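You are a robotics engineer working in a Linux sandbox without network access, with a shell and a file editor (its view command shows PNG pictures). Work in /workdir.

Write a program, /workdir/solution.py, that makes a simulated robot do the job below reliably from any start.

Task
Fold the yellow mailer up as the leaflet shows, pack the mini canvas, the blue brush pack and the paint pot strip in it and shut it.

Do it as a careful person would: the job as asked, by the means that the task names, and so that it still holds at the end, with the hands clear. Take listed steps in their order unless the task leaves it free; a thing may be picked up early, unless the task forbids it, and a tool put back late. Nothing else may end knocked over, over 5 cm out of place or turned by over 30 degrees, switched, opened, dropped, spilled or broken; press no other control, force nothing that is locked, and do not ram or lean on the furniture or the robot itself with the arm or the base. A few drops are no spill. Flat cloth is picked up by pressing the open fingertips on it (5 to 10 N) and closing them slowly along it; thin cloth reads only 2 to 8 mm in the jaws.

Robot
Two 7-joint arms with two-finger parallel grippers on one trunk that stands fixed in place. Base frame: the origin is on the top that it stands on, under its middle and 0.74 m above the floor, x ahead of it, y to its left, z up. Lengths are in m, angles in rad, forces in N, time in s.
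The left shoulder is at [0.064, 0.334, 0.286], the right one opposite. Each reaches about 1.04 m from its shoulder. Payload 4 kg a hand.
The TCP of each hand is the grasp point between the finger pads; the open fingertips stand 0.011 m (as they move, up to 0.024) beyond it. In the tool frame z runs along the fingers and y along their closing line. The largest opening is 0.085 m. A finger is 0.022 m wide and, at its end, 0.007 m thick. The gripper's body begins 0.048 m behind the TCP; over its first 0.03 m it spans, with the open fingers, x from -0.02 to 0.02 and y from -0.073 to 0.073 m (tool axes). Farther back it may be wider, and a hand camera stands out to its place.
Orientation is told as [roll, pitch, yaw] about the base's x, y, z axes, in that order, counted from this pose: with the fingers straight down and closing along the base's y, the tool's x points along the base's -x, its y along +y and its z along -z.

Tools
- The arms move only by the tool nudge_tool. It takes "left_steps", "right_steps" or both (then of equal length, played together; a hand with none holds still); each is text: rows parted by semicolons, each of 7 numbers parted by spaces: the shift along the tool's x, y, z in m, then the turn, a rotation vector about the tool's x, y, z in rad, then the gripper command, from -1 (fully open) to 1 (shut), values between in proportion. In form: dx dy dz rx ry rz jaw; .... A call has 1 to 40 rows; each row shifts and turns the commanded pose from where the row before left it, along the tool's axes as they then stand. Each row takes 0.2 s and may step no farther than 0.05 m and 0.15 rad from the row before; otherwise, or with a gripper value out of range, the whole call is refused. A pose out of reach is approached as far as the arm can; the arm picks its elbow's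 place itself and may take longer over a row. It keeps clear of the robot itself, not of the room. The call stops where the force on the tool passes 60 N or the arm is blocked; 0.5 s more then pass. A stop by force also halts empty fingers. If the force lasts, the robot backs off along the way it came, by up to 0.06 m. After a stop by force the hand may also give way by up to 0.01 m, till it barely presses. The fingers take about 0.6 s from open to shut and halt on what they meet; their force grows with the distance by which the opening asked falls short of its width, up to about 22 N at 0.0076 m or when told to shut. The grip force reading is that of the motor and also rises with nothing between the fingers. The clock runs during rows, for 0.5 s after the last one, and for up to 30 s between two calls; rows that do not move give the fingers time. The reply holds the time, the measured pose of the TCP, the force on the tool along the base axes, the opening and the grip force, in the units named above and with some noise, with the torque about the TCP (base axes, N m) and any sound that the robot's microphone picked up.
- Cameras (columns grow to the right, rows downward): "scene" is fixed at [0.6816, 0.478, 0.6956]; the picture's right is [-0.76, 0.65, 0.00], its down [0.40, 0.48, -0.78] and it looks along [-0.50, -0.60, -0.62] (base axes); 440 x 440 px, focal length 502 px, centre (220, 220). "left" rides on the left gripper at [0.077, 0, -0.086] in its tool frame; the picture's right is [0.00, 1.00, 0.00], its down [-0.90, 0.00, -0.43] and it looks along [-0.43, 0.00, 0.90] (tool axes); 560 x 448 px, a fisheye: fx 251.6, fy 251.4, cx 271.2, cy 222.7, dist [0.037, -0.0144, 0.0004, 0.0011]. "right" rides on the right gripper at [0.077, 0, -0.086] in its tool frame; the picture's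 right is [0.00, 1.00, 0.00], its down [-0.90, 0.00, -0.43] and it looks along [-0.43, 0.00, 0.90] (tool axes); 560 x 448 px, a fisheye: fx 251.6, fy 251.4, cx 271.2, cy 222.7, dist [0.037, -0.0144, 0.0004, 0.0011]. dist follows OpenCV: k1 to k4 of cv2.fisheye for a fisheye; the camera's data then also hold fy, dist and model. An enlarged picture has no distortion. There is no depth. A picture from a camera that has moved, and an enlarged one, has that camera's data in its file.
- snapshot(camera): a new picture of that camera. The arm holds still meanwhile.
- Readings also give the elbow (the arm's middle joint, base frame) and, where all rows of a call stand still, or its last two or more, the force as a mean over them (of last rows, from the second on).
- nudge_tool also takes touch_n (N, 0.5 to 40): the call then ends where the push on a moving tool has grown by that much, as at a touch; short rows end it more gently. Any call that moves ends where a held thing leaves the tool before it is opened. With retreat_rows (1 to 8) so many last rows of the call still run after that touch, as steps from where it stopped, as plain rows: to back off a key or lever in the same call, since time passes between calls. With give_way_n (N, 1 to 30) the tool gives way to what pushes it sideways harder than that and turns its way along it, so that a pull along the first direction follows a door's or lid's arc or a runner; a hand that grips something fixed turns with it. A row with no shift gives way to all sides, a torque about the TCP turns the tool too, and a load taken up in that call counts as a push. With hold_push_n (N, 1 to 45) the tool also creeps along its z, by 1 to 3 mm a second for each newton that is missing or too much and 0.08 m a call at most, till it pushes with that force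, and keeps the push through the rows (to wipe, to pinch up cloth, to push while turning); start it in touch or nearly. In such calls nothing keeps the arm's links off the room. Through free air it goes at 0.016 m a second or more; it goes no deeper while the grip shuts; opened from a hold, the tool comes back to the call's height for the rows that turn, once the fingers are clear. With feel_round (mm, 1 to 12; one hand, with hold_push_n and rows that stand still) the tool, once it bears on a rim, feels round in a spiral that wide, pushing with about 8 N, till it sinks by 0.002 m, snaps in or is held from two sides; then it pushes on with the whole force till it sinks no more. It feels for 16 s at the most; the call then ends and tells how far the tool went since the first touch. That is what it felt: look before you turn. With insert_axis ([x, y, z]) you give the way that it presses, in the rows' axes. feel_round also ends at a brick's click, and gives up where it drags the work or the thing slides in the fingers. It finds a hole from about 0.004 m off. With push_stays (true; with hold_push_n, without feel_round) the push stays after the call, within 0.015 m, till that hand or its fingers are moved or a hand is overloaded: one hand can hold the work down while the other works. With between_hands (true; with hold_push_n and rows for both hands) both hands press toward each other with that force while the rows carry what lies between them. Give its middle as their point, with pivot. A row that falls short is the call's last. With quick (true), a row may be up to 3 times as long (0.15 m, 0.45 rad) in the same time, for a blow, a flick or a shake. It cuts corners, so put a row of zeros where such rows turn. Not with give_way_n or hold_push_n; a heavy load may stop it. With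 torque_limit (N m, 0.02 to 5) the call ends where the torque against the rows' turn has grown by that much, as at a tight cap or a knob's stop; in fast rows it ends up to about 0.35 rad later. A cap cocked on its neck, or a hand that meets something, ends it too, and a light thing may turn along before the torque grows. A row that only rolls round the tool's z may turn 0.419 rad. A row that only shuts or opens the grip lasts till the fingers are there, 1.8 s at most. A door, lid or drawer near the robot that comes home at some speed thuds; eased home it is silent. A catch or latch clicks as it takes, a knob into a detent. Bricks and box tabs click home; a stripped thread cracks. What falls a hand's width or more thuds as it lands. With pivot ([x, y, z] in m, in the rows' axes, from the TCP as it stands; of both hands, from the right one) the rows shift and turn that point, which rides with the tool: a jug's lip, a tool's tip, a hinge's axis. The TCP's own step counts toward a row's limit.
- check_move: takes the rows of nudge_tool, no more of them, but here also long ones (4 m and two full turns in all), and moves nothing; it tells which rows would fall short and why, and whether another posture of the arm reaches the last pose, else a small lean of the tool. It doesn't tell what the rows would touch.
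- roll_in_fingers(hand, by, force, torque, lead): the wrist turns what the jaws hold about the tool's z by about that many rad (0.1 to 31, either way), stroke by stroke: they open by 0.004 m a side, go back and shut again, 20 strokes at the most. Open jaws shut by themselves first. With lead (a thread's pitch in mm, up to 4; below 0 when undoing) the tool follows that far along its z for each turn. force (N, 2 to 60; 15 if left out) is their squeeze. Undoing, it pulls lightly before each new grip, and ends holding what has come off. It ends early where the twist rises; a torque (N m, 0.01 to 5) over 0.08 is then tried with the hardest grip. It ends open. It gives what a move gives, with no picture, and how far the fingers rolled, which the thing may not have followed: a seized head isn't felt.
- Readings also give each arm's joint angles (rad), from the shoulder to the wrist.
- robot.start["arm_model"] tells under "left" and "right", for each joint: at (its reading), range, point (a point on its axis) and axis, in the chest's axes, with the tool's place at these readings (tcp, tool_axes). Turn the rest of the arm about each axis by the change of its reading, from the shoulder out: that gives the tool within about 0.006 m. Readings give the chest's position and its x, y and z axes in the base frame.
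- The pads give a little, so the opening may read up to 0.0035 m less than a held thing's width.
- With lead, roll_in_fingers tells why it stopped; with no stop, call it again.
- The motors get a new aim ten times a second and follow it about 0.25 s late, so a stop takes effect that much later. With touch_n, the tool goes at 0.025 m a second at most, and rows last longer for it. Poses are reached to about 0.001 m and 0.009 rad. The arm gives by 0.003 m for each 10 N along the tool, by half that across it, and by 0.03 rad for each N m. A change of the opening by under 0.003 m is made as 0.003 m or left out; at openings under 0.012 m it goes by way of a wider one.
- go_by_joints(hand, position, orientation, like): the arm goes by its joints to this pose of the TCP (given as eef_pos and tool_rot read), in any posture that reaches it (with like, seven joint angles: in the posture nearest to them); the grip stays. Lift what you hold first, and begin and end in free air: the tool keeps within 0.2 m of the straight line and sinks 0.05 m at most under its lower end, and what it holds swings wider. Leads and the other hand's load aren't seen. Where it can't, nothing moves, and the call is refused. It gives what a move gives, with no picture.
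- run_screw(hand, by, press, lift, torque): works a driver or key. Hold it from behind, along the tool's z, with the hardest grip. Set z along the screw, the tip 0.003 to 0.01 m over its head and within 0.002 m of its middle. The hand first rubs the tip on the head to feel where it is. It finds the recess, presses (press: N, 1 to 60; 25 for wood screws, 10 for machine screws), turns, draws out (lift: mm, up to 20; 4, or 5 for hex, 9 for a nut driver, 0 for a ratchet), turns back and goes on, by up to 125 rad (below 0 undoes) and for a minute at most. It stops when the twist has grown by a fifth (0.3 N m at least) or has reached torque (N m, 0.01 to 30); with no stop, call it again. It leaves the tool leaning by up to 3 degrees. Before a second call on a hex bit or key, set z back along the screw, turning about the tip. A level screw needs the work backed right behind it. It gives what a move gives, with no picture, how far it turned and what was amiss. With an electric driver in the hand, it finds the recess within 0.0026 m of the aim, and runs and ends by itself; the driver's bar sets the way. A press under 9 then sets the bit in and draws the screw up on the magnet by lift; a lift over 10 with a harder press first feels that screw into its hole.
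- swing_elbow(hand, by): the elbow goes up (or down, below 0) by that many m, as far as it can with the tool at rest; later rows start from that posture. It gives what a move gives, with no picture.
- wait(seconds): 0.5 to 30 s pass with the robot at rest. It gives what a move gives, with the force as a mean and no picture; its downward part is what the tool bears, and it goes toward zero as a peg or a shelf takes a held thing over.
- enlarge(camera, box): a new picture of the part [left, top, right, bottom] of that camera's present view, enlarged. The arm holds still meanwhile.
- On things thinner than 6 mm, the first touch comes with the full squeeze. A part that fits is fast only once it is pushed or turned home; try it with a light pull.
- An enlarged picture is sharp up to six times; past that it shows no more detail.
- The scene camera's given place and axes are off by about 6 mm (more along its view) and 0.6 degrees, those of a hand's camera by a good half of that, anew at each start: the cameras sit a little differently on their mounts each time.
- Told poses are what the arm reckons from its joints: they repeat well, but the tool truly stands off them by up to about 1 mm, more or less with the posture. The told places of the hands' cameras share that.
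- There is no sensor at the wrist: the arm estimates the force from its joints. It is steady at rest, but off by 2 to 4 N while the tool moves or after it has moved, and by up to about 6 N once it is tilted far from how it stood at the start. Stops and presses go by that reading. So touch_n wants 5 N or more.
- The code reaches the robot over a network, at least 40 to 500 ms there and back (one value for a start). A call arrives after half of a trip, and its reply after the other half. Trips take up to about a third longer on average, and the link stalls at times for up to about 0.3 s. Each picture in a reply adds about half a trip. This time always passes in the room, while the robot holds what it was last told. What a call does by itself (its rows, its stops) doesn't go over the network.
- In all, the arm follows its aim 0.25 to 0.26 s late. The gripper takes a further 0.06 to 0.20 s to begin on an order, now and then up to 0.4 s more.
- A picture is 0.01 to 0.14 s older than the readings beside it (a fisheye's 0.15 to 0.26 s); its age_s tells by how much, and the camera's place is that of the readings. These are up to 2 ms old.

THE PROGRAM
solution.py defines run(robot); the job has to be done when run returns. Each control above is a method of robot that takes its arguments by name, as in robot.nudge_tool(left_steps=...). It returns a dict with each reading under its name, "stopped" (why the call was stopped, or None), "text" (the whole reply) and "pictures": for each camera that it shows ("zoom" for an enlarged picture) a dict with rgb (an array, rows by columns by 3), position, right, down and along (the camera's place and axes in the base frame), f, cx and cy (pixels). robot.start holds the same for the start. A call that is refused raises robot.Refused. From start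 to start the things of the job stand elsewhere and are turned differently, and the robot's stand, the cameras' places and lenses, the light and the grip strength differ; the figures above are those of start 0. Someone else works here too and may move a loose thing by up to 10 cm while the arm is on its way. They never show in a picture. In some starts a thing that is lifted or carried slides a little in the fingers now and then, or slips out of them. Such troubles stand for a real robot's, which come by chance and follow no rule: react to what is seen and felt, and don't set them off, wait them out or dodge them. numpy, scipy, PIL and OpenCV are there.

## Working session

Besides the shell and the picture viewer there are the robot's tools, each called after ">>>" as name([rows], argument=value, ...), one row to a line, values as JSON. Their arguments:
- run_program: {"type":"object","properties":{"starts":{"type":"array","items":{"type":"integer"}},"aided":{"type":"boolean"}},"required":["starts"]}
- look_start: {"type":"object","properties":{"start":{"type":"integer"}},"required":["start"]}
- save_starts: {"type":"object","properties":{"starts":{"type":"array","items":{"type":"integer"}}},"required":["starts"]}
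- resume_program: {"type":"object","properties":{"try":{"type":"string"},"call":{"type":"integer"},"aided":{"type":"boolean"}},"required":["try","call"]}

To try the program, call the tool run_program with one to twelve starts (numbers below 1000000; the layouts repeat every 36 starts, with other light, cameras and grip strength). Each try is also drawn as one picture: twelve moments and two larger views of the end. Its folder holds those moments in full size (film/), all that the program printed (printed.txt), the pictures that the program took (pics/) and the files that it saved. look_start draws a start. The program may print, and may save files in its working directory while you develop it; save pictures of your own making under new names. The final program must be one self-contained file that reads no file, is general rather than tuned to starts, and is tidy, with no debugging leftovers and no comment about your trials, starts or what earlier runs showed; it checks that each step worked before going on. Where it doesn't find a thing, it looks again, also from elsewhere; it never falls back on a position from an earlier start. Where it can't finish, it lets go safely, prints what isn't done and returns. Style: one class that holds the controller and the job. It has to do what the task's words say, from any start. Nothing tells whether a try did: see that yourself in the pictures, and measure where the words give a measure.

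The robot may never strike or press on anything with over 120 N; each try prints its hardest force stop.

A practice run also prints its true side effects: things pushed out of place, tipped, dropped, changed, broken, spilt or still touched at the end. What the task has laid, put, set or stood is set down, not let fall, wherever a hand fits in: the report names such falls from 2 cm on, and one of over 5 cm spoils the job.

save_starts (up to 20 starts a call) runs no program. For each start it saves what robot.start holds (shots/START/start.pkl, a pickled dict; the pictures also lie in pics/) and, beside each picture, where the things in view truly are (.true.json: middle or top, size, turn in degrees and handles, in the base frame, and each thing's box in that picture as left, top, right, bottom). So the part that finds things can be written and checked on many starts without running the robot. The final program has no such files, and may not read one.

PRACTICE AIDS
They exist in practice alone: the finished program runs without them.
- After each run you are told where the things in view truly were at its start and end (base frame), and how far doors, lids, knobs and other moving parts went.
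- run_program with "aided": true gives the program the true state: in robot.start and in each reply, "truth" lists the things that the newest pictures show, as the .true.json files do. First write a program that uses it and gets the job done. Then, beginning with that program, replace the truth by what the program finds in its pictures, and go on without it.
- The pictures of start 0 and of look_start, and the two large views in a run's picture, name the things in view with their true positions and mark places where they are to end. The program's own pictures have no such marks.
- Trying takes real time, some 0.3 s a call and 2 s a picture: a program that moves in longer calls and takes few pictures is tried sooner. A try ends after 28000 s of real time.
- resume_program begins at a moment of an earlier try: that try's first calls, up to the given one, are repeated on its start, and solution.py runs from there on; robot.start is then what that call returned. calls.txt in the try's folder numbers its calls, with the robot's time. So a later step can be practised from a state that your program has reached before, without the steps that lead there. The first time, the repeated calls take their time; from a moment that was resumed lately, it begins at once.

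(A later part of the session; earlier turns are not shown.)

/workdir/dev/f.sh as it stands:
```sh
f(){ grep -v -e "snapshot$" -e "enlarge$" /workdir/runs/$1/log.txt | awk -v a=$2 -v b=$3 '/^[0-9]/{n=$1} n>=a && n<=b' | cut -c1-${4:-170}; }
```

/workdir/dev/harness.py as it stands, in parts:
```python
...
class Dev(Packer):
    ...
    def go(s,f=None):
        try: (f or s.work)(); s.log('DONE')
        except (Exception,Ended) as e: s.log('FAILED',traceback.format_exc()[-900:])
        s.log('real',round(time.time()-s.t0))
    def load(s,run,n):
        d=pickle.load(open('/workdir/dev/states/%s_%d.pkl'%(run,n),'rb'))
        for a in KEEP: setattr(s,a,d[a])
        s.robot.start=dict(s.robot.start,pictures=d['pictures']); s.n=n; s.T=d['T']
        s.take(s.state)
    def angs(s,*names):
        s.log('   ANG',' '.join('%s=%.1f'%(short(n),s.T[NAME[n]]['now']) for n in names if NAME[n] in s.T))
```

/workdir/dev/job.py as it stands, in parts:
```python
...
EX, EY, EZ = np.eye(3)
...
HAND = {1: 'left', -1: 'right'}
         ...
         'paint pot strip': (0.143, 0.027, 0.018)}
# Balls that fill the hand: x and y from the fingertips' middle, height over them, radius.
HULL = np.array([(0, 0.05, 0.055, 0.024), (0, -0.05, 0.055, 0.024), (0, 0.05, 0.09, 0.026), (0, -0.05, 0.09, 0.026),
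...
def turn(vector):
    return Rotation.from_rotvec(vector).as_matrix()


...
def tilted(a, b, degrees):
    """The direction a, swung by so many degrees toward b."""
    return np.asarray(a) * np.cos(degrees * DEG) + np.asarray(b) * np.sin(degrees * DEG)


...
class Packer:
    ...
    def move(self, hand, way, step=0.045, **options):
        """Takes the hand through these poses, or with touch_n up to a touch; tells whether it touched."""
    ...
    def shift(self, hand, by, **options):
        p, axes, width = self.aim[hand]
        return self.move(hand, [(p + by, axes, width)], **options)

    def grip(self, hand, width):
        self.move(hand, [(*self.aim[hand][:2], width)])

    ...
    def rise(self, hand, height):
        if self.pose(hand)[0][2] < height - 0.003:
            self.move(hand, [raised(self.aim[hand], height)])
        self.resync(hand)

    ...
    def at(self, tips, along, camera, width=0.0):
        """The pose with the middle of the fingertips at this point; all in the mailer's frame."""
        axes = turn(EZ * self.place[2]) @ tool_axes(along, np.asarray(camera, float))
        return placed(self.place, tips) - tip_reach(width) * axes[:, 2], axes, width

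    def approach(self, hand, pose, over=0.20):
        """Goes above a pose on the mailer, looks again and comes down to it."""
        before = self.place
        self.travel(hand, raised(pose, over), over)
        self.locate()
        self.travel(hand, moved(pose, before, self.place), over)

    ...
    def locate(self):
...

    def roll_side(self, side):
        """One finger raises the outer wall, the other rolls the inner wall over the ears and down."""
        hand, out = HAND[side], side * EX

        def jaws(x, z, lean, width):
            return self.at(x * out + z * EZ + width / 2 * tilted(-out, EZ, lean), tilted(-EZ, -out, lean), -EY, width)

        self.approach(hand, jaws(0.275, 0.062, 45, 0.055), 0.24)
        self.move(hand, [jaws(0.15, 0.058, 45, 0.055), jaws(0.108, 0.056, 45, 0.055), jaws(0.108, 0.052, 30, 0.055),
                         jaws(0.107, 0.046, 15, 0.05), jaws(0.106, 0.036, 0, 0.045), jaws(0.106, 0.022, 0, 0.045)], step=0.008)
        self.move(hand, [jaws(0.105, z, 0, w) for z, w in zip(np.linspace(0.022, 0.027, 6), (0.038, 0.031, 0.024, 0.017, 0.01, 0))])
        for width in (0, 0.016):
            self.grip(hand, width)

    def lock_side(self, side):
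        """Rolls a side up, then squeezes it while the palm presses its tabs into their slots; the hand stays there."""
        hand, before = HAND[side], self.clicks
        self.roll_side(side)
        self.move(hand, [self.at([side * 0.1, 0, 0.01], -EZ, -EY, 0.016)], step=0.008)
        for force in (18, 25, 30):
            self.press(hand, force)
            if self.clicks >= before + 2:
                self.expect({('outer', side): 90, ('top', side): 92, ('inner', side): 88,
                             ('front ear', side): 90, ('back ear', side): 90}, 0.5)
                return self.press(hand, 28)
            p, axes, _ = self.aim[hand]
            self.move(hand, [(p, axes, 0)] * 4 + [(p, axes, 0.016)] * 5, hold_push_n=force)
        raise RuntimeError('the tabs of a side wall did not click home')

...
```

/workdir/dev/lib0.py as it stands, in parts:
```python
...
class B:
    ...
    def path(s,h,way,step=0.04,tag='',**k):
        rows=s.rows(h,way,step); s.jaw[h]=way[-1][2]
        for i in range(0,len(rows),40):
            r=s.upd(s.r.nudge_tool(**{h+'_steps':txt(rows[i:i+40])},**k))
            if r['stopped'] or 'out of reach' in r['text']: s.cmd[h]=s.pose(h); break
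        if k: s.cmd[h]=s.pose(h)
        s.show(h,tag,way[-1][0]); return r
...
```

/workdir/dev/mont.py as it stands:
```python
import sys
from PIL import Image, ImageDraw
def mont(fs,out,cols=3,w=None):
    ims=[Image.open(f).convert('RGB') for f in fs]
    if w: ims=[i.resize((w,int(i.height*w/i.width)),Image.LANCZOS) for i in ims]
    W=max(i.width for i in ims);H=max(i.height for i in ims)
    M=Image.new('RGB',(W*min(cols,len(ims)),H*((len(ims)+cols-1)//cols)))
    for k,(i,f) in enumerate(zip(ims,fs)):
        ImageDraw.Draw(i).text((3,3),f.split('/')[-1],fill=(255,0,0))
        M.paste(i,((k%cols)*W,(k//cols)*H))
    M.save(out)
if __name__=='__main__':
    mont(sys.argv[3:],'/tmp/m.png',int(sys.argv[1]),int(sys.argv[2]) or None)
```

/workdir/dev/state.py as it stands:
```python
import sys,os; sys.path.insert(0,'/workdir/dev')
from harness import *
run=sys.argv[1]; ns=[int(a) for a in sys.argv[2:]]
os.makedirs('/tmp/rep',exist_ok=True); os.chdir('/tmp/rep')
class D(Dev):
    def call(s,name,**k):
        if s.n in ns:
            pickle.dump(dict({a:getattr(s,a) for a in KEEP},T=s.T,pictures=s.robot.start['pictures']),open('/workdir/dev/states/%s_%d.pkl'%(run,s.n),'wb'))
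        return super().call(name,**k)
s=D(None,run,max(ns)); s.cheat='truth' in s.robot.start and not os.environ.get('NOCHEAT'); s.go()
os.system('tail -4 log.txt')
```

```bash
cd /workdir; (NOCHEAT=1 python dev/state.py 041_start7 218 239 241 > /tmp/s7.txt 2>&1; NOCHEAT=1 python dev/state.py 041_start14 446 467 > /tmp/s14.txt 2>&1) & NOCHEAT=1 python dev/state.py 041_start12 206 228 230 357; wait; cat /tmp/s7.txt /tmp/s14.txt; ls dev/states; ls runs/041_start12 runs/041_start12/film; . dev/f.sh; f 041_start14 225 300 190
```

```text
                    ^^^^^^^^^^^^^
harness.Ended

real 31
                    ^^^^^^^^^^^^^
harness.Ended

real 31
                    ^^^^^^^^^^^^^
harness.Ended

real 46
037_start14_47.pkl
037_start7_233.pkl
037_start7_266.pkl
037_start7_274.pkl
041_start12_206.pkl
041_start12_228.pkl
041_start12_230.pkl
041_start12_357.pkl
041_start14_446.pkl
041_start14_467.pkl
041_start7_218.pkl
041_start7_239.pkl
041_start7_241.pkl
runs/041_start12:
calls.txt
film
film.png
log.txt
pics
printed.txt
replies.pkl
solution.py

runs/041_start12/film:
00_0s.png
01_31s.png
02_72s.png
03_101s.png
04_133s.png
05_175s.png
06_225s.png
07_280s.png
08_350s.png
09_468s.png
10_582s.png
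11_688s.png
225 504 approach<lift_edge L tip[277 0 176] e[0 0 0] F[-2 -1 -1] w0.0
FIT approach<lift_edge<bend_side 312 [ 1.1 -0.2 -0.4] fw 81/84
229 509 approach<lift_edge L tip[276 0 8] e[-1 0 0] F[-2 -1 0] w0.0
230 511 lift_edge<bend_side L tip[268 -1 0] e[3 -1 3] F[5 1 8] w0.0
231 514 lift_edge<bend_side L tip[255 -1 44] e[5 -1 1] F[8 0 3] w0.0 riw=21 rwt=15
232 518 bend_side<fold_tray L tip[111 0 55] e[0 0 1] F[1 1 2] w0.0 rwt=1 row=81 riw=12 low=44 box(379, -152, 89, 0)
233 521 bend_side<fold_tray wait
234 523 bend_side<fold_tray L tip[220 0 60] e[0 0 0] F[-2 1 0] w0.0 row=40
235 525 rise<fold_tray L tip[220 0 179] e[0 0 0] F[-1 0 -1] w0.0
FIT measure<measure<fold_tray 337 [ 1.1 -0.  -0.1] rwt 4/1 riw 8/12
MEASURE ('outer', 1) 41 true 40.4 [0, 14423, 11204, 6841, 2282, 95, 2002, 3905, 5812, 7588, 8681, 9448, 10251, 10610]
239 529 rise<hover L tip[231 3 299] e[0 0 0] F[-2 0 0] w0.0
240 534 hover<withdraw L tip[299 4 309] e[-1 0 0] F[-2 1 0] w84.7
241 535 rise<approach R tip[-27 38 64] e[-1 0 -124] F[-2 2 1] w84.7 STOP stopped in row 2 (right hand): the held thing left the tool; the commanded pose is now the measured one
242 537 rise<approach R tip[-26 38 189] e[0 0 0] F[0 2 -1] w84.7
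243 538 approach<hold_floor R tip[-25 -8 179] e[0 0 -1] F[-1 2 -1] w54.8
FIT approach<hold_floor<fold_tray 521 [ 1.   0.1 -0.1] rwt 4/1 riw 8/12
247 543 approach<hold_floor R tip[-26 -7 8] e[-1 1 0] F[-2 1 1] w54.8
248 545 press<hold_floor R tip[-25 -8 2] e[0 0 -6] F[-1 6 28] w56.2
249 548 approach<raise_back_wall L tip[100 117 177] e[0 1 -1] F[-1 1 0] w40.0
FIT approach<raise_back_wall<fold_tray 336 [ 0.3  0.1 -0.2] rfe 85/89
253 553 approach<raise_back_wall L tip[100 115 48] e[0 -1 0] F[0 -2 1] w40.0
254 554 raise_back_wall<fold_tray L tip[100 115 48] e[0 -1 0] F[0 -1 1] w3.3
255 562 raise_back_wall<fold_tray L tip[102 35 67] e[2 2 6] F[8 7 12] w3.7 bw=60 box(385, -150, 87, 0)
FIT measure<measure<raise_back_wall 136 [ 0.4  0.9 -0.3] bw 70/60 rfe 85/89 rwt 4/1
FIT measure<measure<raise_back_wall 150 [ 0.2  0.9 -0.3] rfe 85/89 rwt 4/1 liw 22/19
MEASURE back 60 true 59.7 [858, 31571, 27666, 22966, 18063, 12983, 7097, 0, 861, 149, 1382, 1922, 5177, 10347]
259 568 raise_back_wall<fold_tray L tip[98 13 50] e[-1 2 5] F[0 5 8] w3.0 bw=87
FIT measure<measure<raise_back_wall 204 [ 0.8  0.1 -0.4] rfe 85/89 rbe 87/91 liw 23/19
MEASURE back 87 true 86.8 [0, 29042, 26694, 23058, 19206, 15292, 10733, 5303, 4600, 3484, 442, 1116, 1170, 645]
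263 572 rise<fold_tray R tip[-30 -2 37] e[-3 1 -183] F[-1 2 1] w54.0 STOP stopped in row 3 (right hand): the held thing left the tool; the commanded pose is now the measured one box(390, -15
264 574 rise<fold_tray R tip[-27 -3 220] e[0 0 0] F[-1 0 -2] w54.0 rbe=89 box(389, -152, 86, 0)
265 578 approach<roll_side R tip[-254 1 225] e[1 1 0] F[-2 2 0] w54.0
FIT approach<roll_side<lock_side 378 [ 1.2  0.  -0.3] rfe 85/89 lbe 88/91 lwt -4/1 liw 24/19
269 583 approach<roll_side R tip[-256 1 81] e[-1 1 0] F[1 1 0] w54.0
270 590 roll_side<lock_side R tip[-85 1 22] e[-1 1 0] F[-1 0 2] w45.1 liw=56 low=90 lwt=94 lbe=90 box(390, -151, 86, 0)
271 592 roll_side<lock_side R tip[-104 2 26] e[1 2 -1] F[4 2 0] w9.2 liw=110 lwt=70 box(390, -156, 86, 1)
272 593 grip<roll_side R tip[-105 2 26] e[0 2 -1] F[4 2 0] w9.2
273 595 grip<roll_side R tip[-104 2 26] e[1 2 -1] F[-1 1 -2] w16.3 box(387, -154, 85, 0)
274 597 lock_side<fold_tray R tip[-102 2 9] e[-2 1 -1] F[-2 2 0] w16.3
275 599 press<lock_side R tip[-101 1 7] e[-1 1 -3] F[-1 4 19] w16.3 box(387, -153, 85, 0)
276 602 lock_side<fold_tray R tip[-101 1 5] e[-1 1 8] F[0 4 18] w15.9 ['heard: click, click'] liw=93 lwt=87
277 605 press<lock_side R tip[-101 1 5] e[-1 1 7] F[-2 3 24] w15.9 liw=90 lwt=91
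278 607 press<lock_side R tip[-101 0 5] e[-1 0 12] F[-2 4 29] w15.9 liw=88
279 609 grip<fold_tray L tip[99 14 51] e[-1 -3 6] F[-1 -1 0] w30.0
280 611 rise<fold_tray L tip[102 15 223] e[2 -2 6] F[-1 0 0] w30.0 fw=88
281 614 approach<roll_side L tip[255 0 225] e[0 0 -1] F[-2 0 1] w54.8
FIT approach<roll_side<lock_side 272 [-0.4  0.5 -0.5] fw 85/88 rfe 85/89
285 620 approach<roll_side L tip[256 1 82] e[0 1 1] F[-1 0 0] w54.8
286 627 roll_side<lock_side L tip[84 2 23] e[0 2 1] F[-2 0 1] w44.8 riw=47 row=90 rwt=99 rfe=90 box(388, -153, 85, 0)
287 629 roll_side<lock_side L tip[101 2 26] e[-4 2 0] F[-10 -3 -4] w9.2 riw=109 rwt=71 box(387, -153, 85, 0)
288 630 grip<roll_side L tip[101 2 26] e[-4 2 0] F[-10 -3 -4] w9.2
289 632 grip<roll_side L tip[101 2 26] e[-4 2 -1] F[-1 -1 -1] w16.3 riw=104 rwt=75 box(387, -152, 85, 0)
290 634 lock_side<fold_tray L tip[101 1 10] e[1 1 0] F[-1 0 0] w15.9
291 636 press<lock_side L tip[98 1 5] e[-1 1 -5] F[1 2 18] w15.9 ['heard: click, click'] riw=92 rwt=87
292 639 press<lock_side L tip[98 0 5] e[-2 0 9] F[3 7 30] w15.9 riw=88 rwt=92 box(388, -152, 85, 0)
293 642 rise<hover L tip[101 1 293] e[1 0 -2] F[-2 -1 1] w15.9 bw=89 box(388, -153, 85, 0)
294 644 hover<withdraw L tip[298 35 309] e[0 0 0] F[-2 -1 0] w85.0
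295 646 rise<hover R tip[-98 -4 299] e[-1 0 4] F[1 0 -1] w15.9 box(387, -152, 85, 0)
296 649 hover<withdraw R tip[-300 -22 309] e[-1 0 0] F[-1 1 1] w84.7
297 651 approach<slide R tip[-100 -4 176] e[0 1 -1] F[-1 1 -1] w40.3
FIT approach<slide 391 [-0.4 -0.9 -0.2] 
```

View /workdir/start0/pics/000_scene.png

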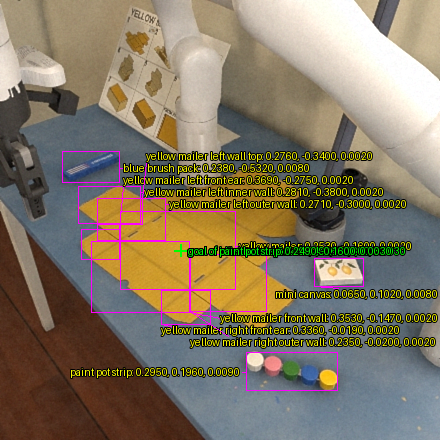

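```bash
cd /workdir; python - <<'E'
s=open('dev/job.py').read()
a=s.index('    def roll_side(self, side):'); b=s.index('    def lock_side(self, side):')
s=s[:a]+'''    def roll_side(self, side):
        """One fingertip takes the inner wall over the ears and down, while the other comes to back the outer wall."""
        hand, out = HAND[side], side * EX

        def jaws(x, z, lean, width):
            tips = x * out + z * EZ + width / 2 * tilted(out, -EZ, lean)
            return self.at(tips / 1000, tilted(-EZ, -out, lean), -EY, width / 1000)

        self.approach(hand, jaws(240, 88, 45, 83), 0.24)
        self.move(hand, [jaws(*knot) for knot in ROLL], step=0.012)
        for width in (0, 0.016):
            self.grip(hand, width)

'''+s[b:]
s=s.replace('''# Balls that fill''','''# The way of the fingertip that rolls a side wall: x and z in mm, the hand's lean in degrees, the opening in mm.
ROLL = [(190, 90, 45, 83), (158, 120, 45, 83), (124, 132, 45, 83), (88, 134, 45, 83), (64, 127, 45, 83), (50, 115, 45, 83),
        (38, 93, 32, 82), (36.5, 66, 15, 73), (44, 46.5, 0, 62), (53.4, 34, 0, 52.6), (61.5, 27, 0, 44.5), (68, 25, 0, 38),
        (75, 24, 0, 31), (82, 24, 0, 24), (89, 25, 0, 17), (95, 26, 0, 10), (105, 27, 0, 0)]
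# Balls that fill''')
open('dev/job.py','w').write(s)
E
cat > solution.py <<'E'
import sys; sys.path.insert(0,'/workdir/dev')
from harness import *
class T(Dev):
    def roll_side(self, side):
        hand, out = HAND[side], side * EX
        def jaws(x, z, lean, width):
            tips = x * out + z * EZ + width / 2 * tilted(out, -EZ, lean)
            return self.at(tips / 1000, tilted(-EZ, -out, lean), -EY, width / 1000)
        self.approach(hand, jaws(240, 88, 45, 83), 0.24)
        for knot in ROLL[:11]:
            self.move(hand, [jaws(*knot)], step=0.012); self.angs(('outer',side),('top',side),('inner',side),'back','front')
        self.move(hand, [jaws(*knot) for knot in ROLL[11:]], step=0.012)
        for width in (0, 0.016):
            self.grip(hand, width)
def run(robot):
    s=T(robot); s.load('041_start12',228)
    def f():
        s.rise('right', 0.24)
        s.locate()
        s.shift('left', turn(EZ*s.place[2])@[0,0.015,-0.002], step=0.004)
        s.locate()
        s.lock_side(-1)
        s.grip('left', 0.03)
        s.rise('left', 0.24)
        s.lock_side(1)
    s.go(f)
E
```

```text
(no output)
```

>>> resume_program(try="041_start12", call=228, aided=true)

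```text
start 12: the program ran to its end; ended at 471 s after 59 calls; force stops 0; side effects: kit box right side is still touched; kit box right roll is still touched; kit box left roll is still touched; picture: runs/042_start12/film.png
truly, at the start (base frame, m): yellow mailer middle [0.16, -0.142, 0.002], turned 64.0 degrees; mini canvas middle [0.262, 0.252, 0.008], turned 4.0 degrees; yellow mailer inside top [0.157, -0.14, 0.003], turned 64.0 degrees; blue brush pack middle [0.138, -0.543, 0.008], turned -34.0 degrees; paint pot strip middle [0.171, 0.253, 0.009], turned -93.0 degrees; yellow mailer right front ear middle [0.307, -0.07, 0.002], turned to -0.0 degrees (shut 90.0, open 0.0); yellow mailer right inner wall middle [0.258, 0.058, 0.002], turned to 0.0 degrees (shut 90.0, open 0.0); yellow mailer right wall top middle [0.24, 0.022, 0.002], turned to 0.0 degrees (shut 90.0, open 0.0)
truly, at the end (base frame, m): yellow mailer middle [0.336, -0.148, 0.001], turned 83.0 degrees; mini canvas middle [0.262, 0.252, 0.008], turned 4.0 degrees; yellow mailer inside top [0.332, -0.147, 0.003], turned 83.0 degrees; blue brush pack middle [0.138, -0.543, 0.008], turned -34.0 degrees; paint pot strip middle [0.171, 0.253, 0.009], turned -93.0 degrees; yellow mailer right inner wall middle [0.349, -0.052, 0.039], turned to 87.8 degrees (shut 90.0, open 0.0); yellow mailer right outer wall middle [0.349, -0.046, 0.039], turned to 90.3 degrees (shut 90.0, open 0.0); yellow mailer left inner wall middle [0.324, -0.244, 0.04], turned to 90.8 degrees (shut 90.0, open 0.0); yellow mailer left outer wall middle [0.323, -0.25, 0.039], turned to 89.9 degrees (shut 90.0, open 0.0); yellow mailer left front ear middle [0.358, -0.252, 0.038], turned to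 89.6 degrees (shut 90.0, open 0.0); yellow mailer right front ear middle [0.384, -0.053, 0.038], turned to 90.0 degrees (shut 90.0, open 0.0); yellow mailer right back ear middle [0.314, -0.044, 0.038], turned to 90.0 degrees (shut 90.0, open 0.0); yellow mailer left back ear middle [0.288, -0.243, 0.038], turned to 89.6 degrees (shut 90.0, open 0.0); yellow mailer right wall top middle [0.349, -0.049, 0.076], turned to 92.5 degrees (shut 90.0, open 0.0); yellow mailer left wall top middle [0.323, -0.247, 0.077], turned to 89.5 degrees (shut 90.0, open 0.0); yellow mailer front wall middle [0.4, -0.156, 0.039], turned to 89.3 degrees (shut 90.0, open 0.0)
truly, parts that move: yellow mailer right front ear turns from 90 (shut) to 0 (open) degrees: -0 at the start, -27.9 to 156.2 on the way, 90 at the end; yellow mailer right inner wall turns from 90 (shut) to 0 (open) degrees: 0 at the start, 0 to 108.7 on the way, 87.8 at the end; yellow mailer right wall top turns from 90 (shut) to 0 (open) degrees: 0 at the start, 0 to 96.7 on the way, 92.5 at the end; yellow mailer left front ear turns from 90 (shut) to 0 (open) degrees: -0 at the start, -27.9 to 155.7 on the way, 89.6 at the end; yellow mailer right outer wall turns from 90 (shut) to 0 (open) degrees: -0 at the start, -0 to 90.3 on the way, 90.3 at the end; yellow mailer right back ear turns from 90 (shut) to 0 (open) degrees: 0 at the start, 0 to 163.4 on the way, 90 at the end; yellow mailer front wall turns from 90 (shut) to 0 (open) degrees: 0 at the start, 0 to 147 on the way, 89.3 at the end; yellow mailer back wall turns from 90 (shut) to 0 (open) degrees: -0 at the start, -0 to 86.2 on the way, 86 at the end
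```

```bash
cd /workdir; . dev/f.sh; f 042_start12 0 400 190
```

```text
229 387 rise<f R tip[-29 -1 31] e[-3 0 -188] F[1 1 1] w54.0 STOP stopped in row 3 (right hand): the held thing left the tool; the commanded pose is now the measured one rbe=89 row=39 rfe=89 
230 389 rise<f R tip[-25 -1 219] e[1 0 -1] F[1 -1 1] w54.0 box(358, -149, 85, 2)
FIT f 196 [1.6 1.  0.5] riw 6/14 lwt 8/2 liw 7/16
234 392 f L tip[100 32 49] e[-1 -3 6] F[2 -1 4] w2.8 rbe=87 bw=86 box(340, -149, 84, 0)
FIT f 235 [0.4 1.1 0. ] rwt 5/1 riw 8/14 lbe 86/90 lwt 8/2 liw 6/16
238 398 approach<roll_side R tip[-269 -1 232] e[0 -1 0] F[4 1 2] w83.2 liw=16 box(339, -149, 84, 0)
FIT approach<roll_side<lock_side 239 [ 0.3  0.7 -0.1] rbe 84/87 rwt 5/1 riw 9/14 lbe 85/90 lwt 9/2 liw 7/16
242 402 approach<roll_side R tip[-269 0 57] e[0 0 -2] F[2 1 2] w83.2 lwt=2
243 403 roll_side<lock_side R tip[-219 0 61] e[0 0 0] F[2 2 3] w83.2 low=44
   ANG low=44.3 lwt=2.4 liw=15.8 bw=85.6 fw=85.0
244 405 roll_side<lock_side R tip[-187 0 90] e[1 0 -1] F[1 1 3] w83.2 low=61
   ANG low=60.7 lwt=3.1 liw=16.7 bw=85.6 fw=85.0
245 406 roll_side<lock_side R tip[-153 0 102] e[0 0 0] F[2 1 2] w83.2 liw=19 lwt=4 low=74
   ANG low=74.0 lwt=4.1 liw=18.6 bw=85.6 fw=85.0
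246 408 roll_side<lock_side R tip[-117 0 104] e[1 0 -1] F[2 1 2] w83.2 liw=21 low=87
   ANG low=87.3 lwt=5.4 liw=21.2 bw=85.6 fw=85.0
247 409 roll_side<lock_side R tip[-94 0 97] e[0 0 -1] F[0 2 1] w83.2 lwt=11 liw=31 low=90
   ANG low=90.3 lwt=11.0 liw=31.0 bw=85.6 fw=85.0
248 410 roll_side<lock_side R tip[-80 0 85] e[0 0 0] F[-1 2 3] w83.2 lwt=17 liw=41 box(339, -148, 84, 0)
   ANG low=90.3 lwt=16.9 liw=41.4 bw=85.6 fw=85.0
249 411 roll_side<lock_side R tip[-73 0 71] e[0 0 0] F[0 2 4] w83.2 liw=58 lwt=22
   ANG low=90.3 lwt=22.5 liw=58.2 bw=85.6 fw=85.0
250 413 roll_side<lock_side R tip[-71 0 55] e[0 0 -1] F[3 0 3] w73.6 liw=86 lwt=20
   ANG low=90.2 lwt=20.3 liw=85.5 bw=85.6 fw=85.0
251 414 roll_side<lock_side R tip[-75 0 45] e[0 0 -1] F[2 0 4] w62.4 liw=105
   ANG low=89.9 lwt=18.6 liw=105.3 bw=85.6 fw=85.0
252 416 roll_side<lock_side R tip[-79 0 33] e[0 0 -1] F[0 1 2] w53.2 liw=120 low=88 lwt=18
   ANG low=88.2 lwt=17.6 liw=119.6 bw=85.6 fw=85.0
253 417 roll_side<lock_side R tip[-83 0 26] e[0 0 -1] F[1 0 4] w42.4 liw=130
   ANG low=89.3 lwt=16.9 liw=130.2 bw=85.6 fw=85.0
254 419 roll_side<lock_side R tip[-104 0 25] e[2 0 -2] F[4 0 0] w9.2 liw=123 low=90 lwt=57 box(338, -153, 84, 1)
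255 420 grip<roll_side R tip[-104 0 25] e[2 0 -2] F[4 0 0] w9.2 liw=121 box(339, -153, 84, 1)
256 421 grip<roll_side R tip[-104 1 25] e[1 1 -1] F[2 1 2] w16.4 box(338, -152, 84, 1)
257 422 lock_side<f R tip[-100 0 9] e[0 0 -1] F[1 2 4] w16.4 lwt=51 box(336, -151, 82, 0)
258 425 press<lock_side R tip[-99 0 7] e[1 0 -3] F[0 3 18] w16.8 liw=112 rbe=85 lwt=63
259 428 lock_side<f R tip[-100 -1 7] e[0 -1 8] F[0 0 16] w16.0 liw=108 lwt=69 box(335, -150, 82, 0)
260 430 press<lock_side R tip[-99 -1 7] e[0 -1 8] F[1 2 26] w16.0
261 433 lock_side<f R tip[-100 -1 5] e[0 -1 11] F[-1 3 24] w16.0 ['heard: click, click'] liw=94 lwt=86 box(336, -150, 83, 0)
262 435 press<lock_side R tip[-99 -1 5] e[0 -1 11] F[-1 3 30] w16.0 liw=92 lwt=88
263 437 press<lock_side R tip[-99 -1 5] e[1 -1 15] F[-1 3 27] w16.0
264 439 grip<f L tip[102 17 48] e[-1 -2 5] F[-1 -2 0] w30.0
265 440 rise<f L tip[103 18 223] e[1 -1 6] F[1 -1 0] w30.0 fw=87
266 443 approach<roll_side L tip[270 0 232] e[1 0 1] F[0 2 0] w83.6 box(336, -149, 83, 0)
FIT approach<roll_side<lock_side 183 [ 0.7  0.8 -0.5] fw 82/87 riw 8/14 liw 88/91
270 447 approach<roll_side L tip[269 1 57] e[0 1 -2] F[-2 2 -2] w83.6
271 448 roll_side<lock_side L tip[219 1 59] e[0 0 -1] F[-1 3 -1] w83.6 row=45
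   ANG row=45.4 rwt=0.8 riw=13.8 bw=86.0 fw=87.4
272 450 roll_side<lock_side L tip[187 0 90] e[-1 0 -1] F[0 2 -1] w83.6 riw=16 rwt=2 row=62
   ANG row=61.8 rwt=1.9 riw=15.5 bw=86.0 fw=87.5
273 451 roll_side<lock_side L tip[153 0 101] e[0 0 -1] F[1 0 -1] w83.6 row=75 rbe=88
   ANG row=75.0 rwt=2.8 riw=17.0 bw=86.0 fw=87.5
274 453 roll_side<lock_side L tip[117 1 104] e[0 1 -1] F[0 3 -1] w83.6 riw=19 rwt=4 row=88
   ANG row=88.5 rwt=4.1 riw=19.1 bw=86.0 fw=87.5
275 454 roll_side<lock_side L tip[94 1 96] e[0 1 -1] F[1 3 1] w83.6 rwt=11 riw=30 row=90 rbe=90
   ANG row=90.3 rwt=11.1 riw=30.3 bw=86.0 fw=87.5
276 455 roll_side<lock_side L tip[79 1 84] e[0 1 -2] F[0 2 3] w83.6 rwt=21 riw=37
   ANG row=90.3 rwt=20.6 riw=37.4 bw=86.0 fw=87.5
277 456 roll_side<lock_side L tip[73 0 71] e[0 0 -1] F[1 2 0] w84.0 riw=44 rwt=36
   ANG row=90.3 rwt=36.3 riw=43.7 bw=86.0 fw=87.5
278 458 roll_side<lock_side L tip[71 0 55] e[0 0 -2] F[0 2 3] w72.8 riw=50 rwt=55
   ANG row=90.3 rwt=55.1 riw=49.6 bw=86.0 fw=87.5
279 459 roll_side<lock_side L tip[75 0 47] e[0 0 0] F[0 0 1] w62.0 rwt=72
   ANG row=89.1 rwt=72.0 riw=49.9 bw=86.0 fw=87.6
280 460 roll_side<lock_side L tip[79 0 33] e[0 0 -1] F[0 1 1] w53.2 rwt=86
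   ANG row=88.6 rwt=86.0 riw=50.0 bw=86.0 fw=87.6
281 461 roll_side<lock_side L tip[83 1 26] e[0 1 -1] F[-2 -1 0] w44.4 rwt=97
   ANG row=88.9 rwt=96.7 riw=49.0 bw=86.0 fw=87.6
282 463 roll_side<lock_side L tip[101 0 25] e[-4 0 -1] F[-6 -1 -3] w9.2 riw=109 rwt=71 box(336, -148, 83, 0)
283 464 grip<roll_side L tip[101 0 25] e[-4 0 -1] F[-6 -1 -3] w9.2
284 466 grip<roll_side L tip[101 0 25] e[-4 0 -2] F[0 -1 -1] w16.4 riw=104 rwt=76
285 467 lock_side<f L tip[99 1 8] e[-1 1 -2] F[1 -1 0] w16.4 lwt=90
286 469 press<lock_side L tip[97 -1 5] e[-3 -1 -5] F[1 1 17] w16.4 ['heard: click, click'] riw=92 rwt=88 fw=89
287 471 press<lock_side L tip[97 -1 4] e[-3 -1 8] F[4 3 29] w16.4 riw=88 rwt=92
DONE
real 203
```

```bash
cd /workdir; . dev/f.sh; f 041_start14 440 500 220; f 041_start12 352 400 220; grep -n "turns from" runs/041_start14/printed.txt | head -2 | cut -c1-300; ls runs/041_start14/pics | tail -20
```

```text
440 920 set_down<put_in L tip[15 -1 50] e[0 1 0] F[-2 0 -1] w25.9 pot[300 -238 55 91 0]
441 922 set_down<put_in L tip[14 -1 38] e[0 1 7] F[-1 -1 1] w25.9 STOP stopped in row 5 (left hand): the force on the tool changed by as much as was asked; the commanded pose now li pot[300 -238 44 91 0]
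442 924 grip<set_down L tip[14 -1 39] e[0 0 0] F[-2 -1 0] w35.2
443 925 rise<set_down L tip[15 -1 128] e[0 0 1] F[-2 0 -2] w35.2
FIND paint pot strip 0.67 [ 302. -241.   92.] [ 2. -2.  0.]
PRINT paint pot strip 0.667151 [ 0.0015 -0.0015  6.2937]
445 928 put_in<pack L tip[270 -10 138] e[0 0 -1] F[-2 -1 -1] w85.0 box(298, -239, 91, 0) canvas[297 -238 11 -179 0]
446 929 hover<withdraw R tip[-302 -76 308] e[-1 0 0] F[0 2 -2] w85.0
447 931 rise<approach L tip[269 -10 309] e[-1 0 0] F[-3 -1 0] w85.0
448 938 approach<hold_tuck L tip[25 67 300] e[0 -1 -1] F[-1 1 -1] w60.3
FIT approach<hold_tuck<shut 437 [ 1.  -0.5  0.3] tf 4/0
452 942 approach<hold_tuck L tip[24 68 236] e[-1 0 0] F[-2 -1 0] w60.3
453 944 hold_tuck<shut L tip[25 68 236] e[0 0 0] F[-1 -1 -1] w3.0
454 950 approach<fold_wing R tip[-135 138 292] e[0 1 1] F[0 1 2] w85.0
FIT approach<fold_wing<shut 343 [0.6 0.6 0.3] tf 4/0
458 955 approach<fold_wing R tip[-135 137 145] e[0 0 0] F[-1 0 0] w85.0 brush[300 -239 27 -88 0]
459 958 fold_wing<shut R tip[-64 71 145] e[-1 1 0] F[-3 0 -2] w85.0 llw=132 l=-2 box(301, -238, 91, 0) canvas[300 -237 11 -178 0] brush[303 -238 27 -88 0]
460 961 fold_wing<shut R tip[-56 63 144] e[0 0 -1] F[0 3 -1] w9.6 llw=171 l=0 fw=90 box(296, -240, 91, 0) canvas[296 -239 11 -179 0] brush[299 -239 27 -89 0]
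461 965 fold_wing<shut wait
462 967 fold_wing<shut R tip[-136 49 144] e[-1 0 -1] F[-1 1 0] w85.0 tf=-2 llw=80 box(294, -239, 91, 0) canvas[293 -238 11 -179 0] pot[295 -238 44 91 0]
463 968 rise<shut R tip[-135 49 191] e[0 0 -1] F[-2 1 0] w85.0
464 968 measure<measure snapshot brush[296 -239 27 -88 0]
FIT measure<measure<shut 311 [-0.7 -0.3  0.2] tf 3/-2 llw 97/80
MEASURE ('wing', -1) 97 true 80.1 [235, 1323, 648, 274, 418, 542, 542, 295, 142, 0, 99, 283, 345, 333]
467 973 grip<shut L tip[26 64 241] e[0 0 0] F[-1 0 0] w59.9
468 974 rise<hover L tip[26 64 301] e[0 0 0] F[-2 0 -1] w59.9
469 979 hover<withdraw L tip[298 -92 309] e[0 0 1] F[-2 0 -1] w85.0
470 981 rise<approach R tip[-134 46 312] e[0 0 1] F[-2 2 0] w85.0
471 989 approach<hold_tuck R tip[-25 68 301] e[-1 -1 0] F[-2 1 0] w60.3
FIT approach<hold_tuck<shut 407 [-0.9  0.5 -0.1] tf 3/-1 llw 97/80
475 994 approach<hold_tuck R tip[-25 68 236] e[0 0 0] F[0 1 1] w60.3
476 995 hold_tuck<shut R tip[-25 68 237] e[0 0 1] F[0 2 -1] w3.0 tf=0 box(293, -240, 91, 0)
477 999 approach<fold_wing L tip[154 94 295] e[17 -43 4] F[-2 1 0] w85.0 ['left hand out of reach, approached as far as the arm can: row 15 (row 15: the arm would meet the other arm; short by 0.012 m and 0.087 rad)']
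PRINT the left hand fell short
FIT measure<measure<shut 355 [ 0.1  0.  -0.2] rlw 97/0 llw 96/80
FIT measure<measure<shut 385 [ 0.1  0.  -0.2] llw 96/80
MEASURE ('wing', 1) 0 true -0.1 [2792, 0, 520, 1189, 1753, 2164, 2315, 2164, 2258, 2444, 2670, 2840, 2884, 2728]
481 1003 approach<fold_wing L tip[154 94 295] e[17 -43 4] F[-2 1 0] w85.0 ['left hand out of reach, approached as far as the arm can: row 1 (row 1: the arm would meet the other arm; short by 0.016 m and 0.122 rad)']
PRINT the left hand fell short
FIT measure<measure<shut 351 [ 0.1  0.  -0.2] rlw 97/0 llw 96/80
FIT measure<measure<shut 382 [ 0.1  0.  -0.2] llw 96/80
MEASURE ('wing', 1) 0 true -0.1 [2795, 0, 522, 1193, 1759, 2180, 2335, 2170, 2260, 2448, 2672, 2842, 2886, 2730]
485 1006 approach<fold_wing L tip[154 94 295] e[17 -43 4] F[-2 1 0] w85.0 ['left hand out of reach, approached as far as the arm can: row 1 (row 1: the arm would meet the other arm; short by 0.017 m and 0.122 rad)']
PRINT the left hand fell short
FIT measure<measure<shut 352 [ 0.1  0.  -0.2] rlw 97/0 llw 96/80
FIT measure<measure<shut 380 [ 0.1  0.  -0.2] llw 96/80
MEASURE ('wing', 1) 0 true -0.1 [2798, 0, 526, 1197, 1762, 2184, 2341, 2188, 2263, 2453, 2677, 2849, 2890, 2734]
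FAILED Traceback (most recent call last):
  File "/workdir/dev/harness.py", line 112, in go
    try: (f or s.work)(); s.log('DONE')
         ~~~~~~~~~~~~~^^
  File "/workdir/dev/job.py", line 1056, in work
    self.shut()
    ~~~~~~~~~^^
  File "/workdir/dev/job.py", line 812, in shut
    self.crease(HAND[side], ('wing', side), lambda: self.fold_wing(side), 85, 97)
    ~~~~~~~~~~~^^^^^^^^^^^^^^^^^^^^^^^^^^^^^^^^^^^^^^^^^^^^^^^^^^^^^^^^^^^^^^^^^^
  File "/workdir/dev/job.py", line 579, in crease
    raise RuntimeError('the fold %s does not stay' % (name,))
RuntimeError: the fold ('wing', 1) does not stay

real 1502
352 640 set_down<put_in R tip[-16 -2 36] e[-2 0 4] F[1 0 2] w26.0 STOP stopped in row 5 (right hand): the force on the tool changed by as much as was asked; the commanded pose now l pot[292 -238 44 -91 0]
353 641 grip<set_down R tip[-16 -2 37] e[0 0 0] F[1 1 2] w35.2
354 642 rise<set_down R tip[-15 -2 126] e[1 0 -1] F[0 0 1] w35.2 box(290, -241, 90, 0) canvas[291 -240 11 -1 0] brush[292 -239 27 89 0]
FIND paint pot strip 0.68 [ 293. -239.  268.] [ 2.  0. -0.]
PRINT paint pot strip 0.6817141 [0.0015 0.     6.2644]
356 645 put_in<pack R tip[270 -10 139] e[0 -1 0] F[2 1 2] w85.0 box(289, -240, 90, 0)
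357 646 rise<hover R tip[270 -11 309] e[0 -1 0] F[1 2 1] w85.0
358 652 hover<withdraw R tip[-299 -92 311] e[0 0 2] F[1 0 3] w85.0
359 658 approach<hold_tuck L tip[25 68 301] e[0 0 0] F[0 -1 -1] w60.0
FIT approach<hold_tuck<shut 467 [1.1 0.1 0.3] lwt 92/80 liw 88/99
363 662 approach<hold_tuck L tip[25 68 236] e[0 0 0] F[0 1 -1] w60.0
364 663 hold_tuck<shut L tip[25 68 237] e[0 -1 1] F[0 0 -1] w2.8 l=0
365 669 approach<fold_wing R tip[-135 137 291] e[0 0 0] F[1 -1 3] w85.0 box(288, -240, 90, 0) pot[289 -237 44 -90 0]
FIT approach<fold_wing<shut 376 [ 2.  -0.2  0.5] lwt 92/80 liw 88/99
369 672 approach<fold_wing R tip[-135 138 198] e[0 1 53] F[2 0 2] w85.0 ["right hand out of reach, approached as far as the arm can: row 4 (row 4: the arm would meet the robot's body; short by 0.023 m and 0.0 rad)"]
PRINT the right hand fell short
FIT measure<measure<shut 344 [2.  0.2 0.3] lwt 92/80 liw 88/99 llw 97/0
FIT measure<measure<shut 378 [2.  0.1 0.3] lwt 92/80 liw 88/99
MEASURE ('wing', -1) 0 true 0.2 [2862, 0, 586, 1651, 2352, 2296, 2220, 2214, 2343, 2545, 2754, 2909, 2958, 2902]
373 676 rise<approach R tip[-135 137 291] e[0 0 0] F[3 2 1] w85.0
374 676 approach<fold_wing R tip[-135 137 291] e[0 0 -1] F[2 2 1] w85.0
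FIT approach<fold_wing<shut 378 [2.1 0.1 0.4] lwt 92/80 liw 88/99
378 680 approach<fold_wing R tip[-134 137 199] e[1 0 54] F[1 2 2] w85.0 ["right hand out of reach, approached as far as the arm can: row 4 (row 4: the arm would meet the robot's body; short by 0.023 m and 0.0 rad)"]
PRINT the right hand fell short
FIT measure<measure<shut 342 [2.1 0.4 0.1] lwt 92/80 liw 88/99 llw 97/0
FIT measure<measure<shut 378 [2.2 0.2 0.2] lwt 92/80 liw 88/99
MEASURE ('wing', -1) 0 true 0.2 [2846, 0, 493, 1521, 2276, 2302, 2174, 2118, 2245, 2497, 2710, 2873, 2935, 2782]
382 683 rise<approach R tip[-134 135 292] e[0 -1 1] F[2 1 2] w85.0 box(287, -239, 90, 0) canvas[288 -238 11 0 0]
383 684 approach<fold_wing R tip[-135 137 291] e[0 0 -1] F[2 1 3] w85.0 box(287, -240, 90, 0)
FIT approach<fold_wing<shut 384 [ 2.2 -0.7  0.3] lwt 92/80 liw 88/99
387 687 approach<fold_wing R tip[-135 137 199] e[0 0 54] F[2 1 2] w85.0 ["right hand out of reach, approached as far as the arm can: row 4 (row 4: the arm would meet the robot's body; short by 0.023 m and 0.0 rad)"]
PRINT the right hand fell short
FIT measure<measure<shut 347 [ 2.3 -0.5  0.3] lwt 92/80 liw 88/99 llw 97/0
FIT measure<measure<shut 385 [ 2.3 -0.6  0.3] lwt 92/80 liw 88/99
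MEASURE ('wing', -1) 0 true 0.2 [2897, 0, 486, 1526, 2307, 2340, 2269, 2219, 2331, 2541, 2743, 2941, 3027, 2878]
FAILED Traceback (most recent call last):
  File "/workdir/dev/harness.py", line 112, in go
    try: (f or s.work)(); s.log('DONE')
         ~~~~~~~~~~~~~^^
  File "/workdir/dev/job.py", line 1056, in work
    self.shut()
    ~~~~~~~~~^^
  File "/workdir/dev/job.py", line 812, in shut
    self.crease(HAND[side], ('wing', side), lambda: self.fold_wing(side), 85, 97)
    ~~~~~~~~~~~^^^^^^^^^^^^^^^^^^^^^^^^^^^^^^^^^^^^^^^^^^^^^^^^^^^^^^^^^^^^^^^^^^
  File "/workdir/dev/job.py", line 579, in crease
    raise RuntimeError('the fold %s does not stay' % (name,))
RuntimeError: the fold ('wing', -1) does not stay

real 1049
523_zoom.json
523_zoom.png
528_left.json
528_left.png
529_right.json
529_right.png
530_zoom.json
530_zoom.png
532_left.json
532_left.png
533_right.json
533_right.png
534_zoom.json
534_zoom.png
536_left.json
536_left.png
537_right.json
537_right.png
538_zoom.json
538_zoom.png
```

```bash
cd /workdir; for r in 030 031 032 033 034; do echo == $r; head -c 1500 runs/${r}_start19/solution.py | tail -c 900; done 2>/dev/null | head -80; grep -n "lw\b\|llw\|rlw" runs/03[0-4]_start19/log.txt | cut -c1-200 | head -50
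```

```text
== 030
import sys; sys.path.insert(0,'/workdir/dev')
from harness import *
def run(robot):
    s=Dev(robot)
    s.resume({'right':0.04,'left':0})
    s.withdraw('right'); s.locate()
    s.pack0('mini canvas','left',0.003,-EY); s.locate()
    s.pack0('blue brush pack','right',0.019,EX); s.locate()
    s.pack0('paint pot strip','left',0.035,-EX); s.locate(); s.zoom()
    try:
        s.hold_tuck(1); s.fold_wing(-1); s.zoom()
        s.grip('left',0.06); s.withdraw('left',0.32); s.locate()
        s.hold_tuck(-1); s.fold_wing(1); s.zoom()
    except Failed as e: s.log(e)
== 031
import sys; sys.path.insert(0,'/workdir/dev')
from harness import *
def run(robot):
    s=Dev(robot)
    s.resume({'right':0.0,'left':0.06})
    try:
        s.fold_wing(1); s.locate()
        s.hold_rim(1); s.zoom()
        s.crease_tuck(); s.zoom()
        s.tuck_in(); s.zoom()
        s.press_lid(); s.zoom()
        s.rise('right',0.2); s.rise('left',0.2); s.call('wait',seconds=5); s.zoom()
        s.call('wait',seconds=25); s.zoom()
    except Failed as e: s.log(e)
== 032
import sys; sys.path.insert(0,'/workdir/dev')
from harness import *
def run(robot):
    s=Dev(robot)
    s.resume({'right':0.04,'left':0})
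    s.withdraw('right'); s.locate()
    s.pack0('mini canvas','left',0.003,-EY); s.locate()
    s.pack0('blue brush pack','right',0.019,EX); s.locate()
    s.pack0('paint pot strip','left',0.035,-EX); s.locate(); s.zoom()
    try:
        s.hold_tuck(1); s.fold_wing(-1)
        s.grip('left',0.06); s.withdraw('left',0.32); s.locate()
        s.hold_tuck(-1); s.fold_wing(1); s.locate()
        s.hold_rim(1); s.zoom()
    except Failed as e: s.log(e)
== 033
import sys; sys.path.insert(0,'/workdir/dev')
from harness import *
def run(robot):
    s=Dev(robot)
    s.resume({'right':0.0,'left':0.06})
    try:
        s.crease_tuck(); s.zoom()
        s.locate(); s.tuck_in(); s.zoom()
        s.press_lid(); s.zoom()
        s.rise('right',0.2); s.rise('left',0.2); s.call('wait',seconds=5); s.zoom()
        s.call('wait',seconds=25); s.zoom()
    except Failed as e: s.log(e)
== 034
import sys; sys.path.insert(0,'/workdir/dev')
from harness import *
def run(robot):
    s=Dev(robot)
    s.resume({'right':0.0,'left':0.06})
    try:
        s.crease_tuck(); s.zoom()
        s.locate(); s.tuck_in(); s.zoom()
        s.press_lid(); s.zoom()
        s.rise('right',0.2); s.rise('left',0.2); s.call('wait',seconds=5); s.zoom()
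        s.call('wait',seconds=25); s.zoom()
    except Failed as e: s.log(e)
runs/030_start19/log.txt:56:53 401 fold_wing R tip[-125 85 145] e[-1 1 0] F[-1 2 0] w85.0 llw=38 box(302, -237, 92, 0)
runs/030_start19/log.txt:57:54 403 fold_wing R tip[-94 70 146] e[0 1 1] F[-2 2 -1] w85.0 llw=90 box(303, -237, 91, 0)
runs/030_start19/log.txt:58:55 404 fold_wing R tip[-64 71 145] e[0 1 0] F[0 -1 -1] w85.0 llw=132 l=-2 box(304, -238, 91, 0)
runs/030_start19/log.txt:59:56 406 fold_wing R tip[-55 62 145] e[0 0 0] F[1 -1 0] w11.5 llw=167 l=0 box(297, -240, 90, 0)
runs/030_start19/log.txt:61:58 415 fold_wing R tip[-140 50 145] e[0 0 0] F[2 0 0] w84.9 llw=99 box(297, -239, 90, 0)
runs/031_start19/log.txt:4:4 460 fold_wing L tip[63 70 145] e[-1 -1 0] F[5 1 0] w85.0 rlw=133 tf=2 fw=90 box(305, -217, 89, 1)
runs/031_start19/log.txt:5:5 462 fold_wing L tip[54 62 145] e[-1 -1 0] F[2 1 -1] w11.2 rlw=168 box(300, -215, 90, 0)
runs/031_start19/log.txt:7:7 470 fold_wing L tip[134 49 145] e[0 0 0] F[2 1 0] w84.9 rlw=99
runs/031_start19/log.txt:11:11 478 press<hold_rim L tip[98 9 78] e[-6 -1 -8] F[10 1 13] w0.0 rlw=105 tf=0 box(299, -216, 89, 0)
runs/031_start19/log.txt:14:14 481 crease_tuck R tip[-29 147 166] e[-4 3 3] F[-11 6 11] w4.3 tf=111 l=-56 rlw=99 box(296, -216, 85, 1)
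runs/031_start19/log.txt:23:23 500 tuck_in R tip[-24 37 222] e[1 0 1] F[1 1 1] w0.0 tf=74 rlw=105 l=-5
runs/031_start19/log.txt:40:40 536 rise L tip[96 10 162] e[-8 0 -16] F[4 2 -1] w0.0 rlw=99 l=-7
runs/032_start19/log.txt:55:52 400 fold_wing R tip[-64 71 145] e[-1 0 0] F[-1 0 0] w85.0 llw=132 tf=2 l=-2 box(302, -238, 91, 0)
runs/032_start19/log.txt:56:53 403 fold_wing R tip[-55 62 145] e[0 0 0] F[2 0 0] w9.6 llw=170 tf=0 box(298, -240, 90, 0)
runs/032_start19/log.txt:58:55 410 fold_wing R tip[-135 49 145] e[-1 0 0] F[1 0 0] w84.9 llw=100 box(296, -240, 90, 0)
runs/032_start19/log.txt:67:64 439 fold_wing L tip[64 69 145] e[0 -1 0] F[6 2 -2] w85.0 rlw=131 tf=2 l=-2 box(300, -241, 89, 0)
runs/032_start19/log.txt:68:65 441 fold_wing L tip[54 61 145] e[-1 -1 0] F[3 0 0] w12.1 rlw=167 box(297, -240, 90, 0)
runs/032_start19/log.txt:70:67 449 fold_wing L tip[135 48 145] e[0 -1 0] F[3 2 0] w84.9 rlw=99 box(296, -240, 90, 0)
runs/033_start19/log.txt:1:1 459 locate<resume snapshot rwt=92 row=90 riw=88 rbe=90 rlw=99 l=-2 fw=90 llw=100 bw=90 lwt=93 box(296, -240, 90, 0)
runs/034_start19/log.txt:1:1 459 locate<resume snapshot rwt=92 row=90 riw=88 rlw=99 l=-2 fw=90 llw=100 bw=90 lwt=93 liw=87 box(296, -240, 90, 0)
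```

```bash
cd /workdir; ls pics | head -40; ls runs | head -30; ls runs/001*/pics 2>/dev/null | head
```

```text
003_start8
004_start5
005_start5
006_start7
007_start7
008_start5
009_start5
010_start5
011_start25
012_start25
013_start1
013_start25
014_start25
015_start25
015_start8
016_start25
016_start34
017_start34
018_start34
019_start19
020_start19
021_start19
022_start19
023_start19
024_start19
025_start19
026_start19
027_start19
028_start19
029_start19
```

```bash
cd /workdir; ls runs | head -4; ls runs/00[0-2]*/pics | head -40
```

```text
003_start8
004_start5
005_start5
006_start7ls: cannot access 'runs/00[0-2]*/pics': No such file or directory
```

```bash
cd /workdir; ls runs/003_start8/pics runs/004_start5/pics runs/005_start5/pics | head -60
```

```text
runs/003_start8/pics:
000_left.json
000_left.png
000_right.json
000_right.png
000_scene.json
000_scene.png
001_zoom.json
001_zoom.png
002_zoom.json
002_zoom.png
003_zoom.json
003_zoom.png
004_zoom.json
004_zoom.png
005_zoom.json
005_zoom.png

runs/004_start5/pics:
000_left.json
000_left.png
000_right.json
000_right.png
000_scene.json
000_scene.png
002_left.json
002_left.png
003_zoom.json
003_zoom.png
004_zoom.json
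004_zoom.png
005_zoom.json
005_zoom.png
006_zoom.json
006_zoom.png
007_zoom.json
007_zoom.png
008_zoom.json
008_zoom.png
009_zoom.json
009_zoom.png
010_zoom.json
010_zoom.png
011_zoom.json
011_zoom.png
015_left.json
015_left.png
016_zoom.json
016_zoom.png

runs/005_start5/pics:
000_left.json
000_left.png
000_right.json
000_right.png
000_scene.json
000_scene.png
002_left.json
002_left.png
003_zoom.json
```

```bash
cd /workdir; python dev/mont.py 4 330 runs/003_start8/pics/*zoom.png runs/004_start5/pics/00[3-9]_zoom.png
```

```text
(no output)
```

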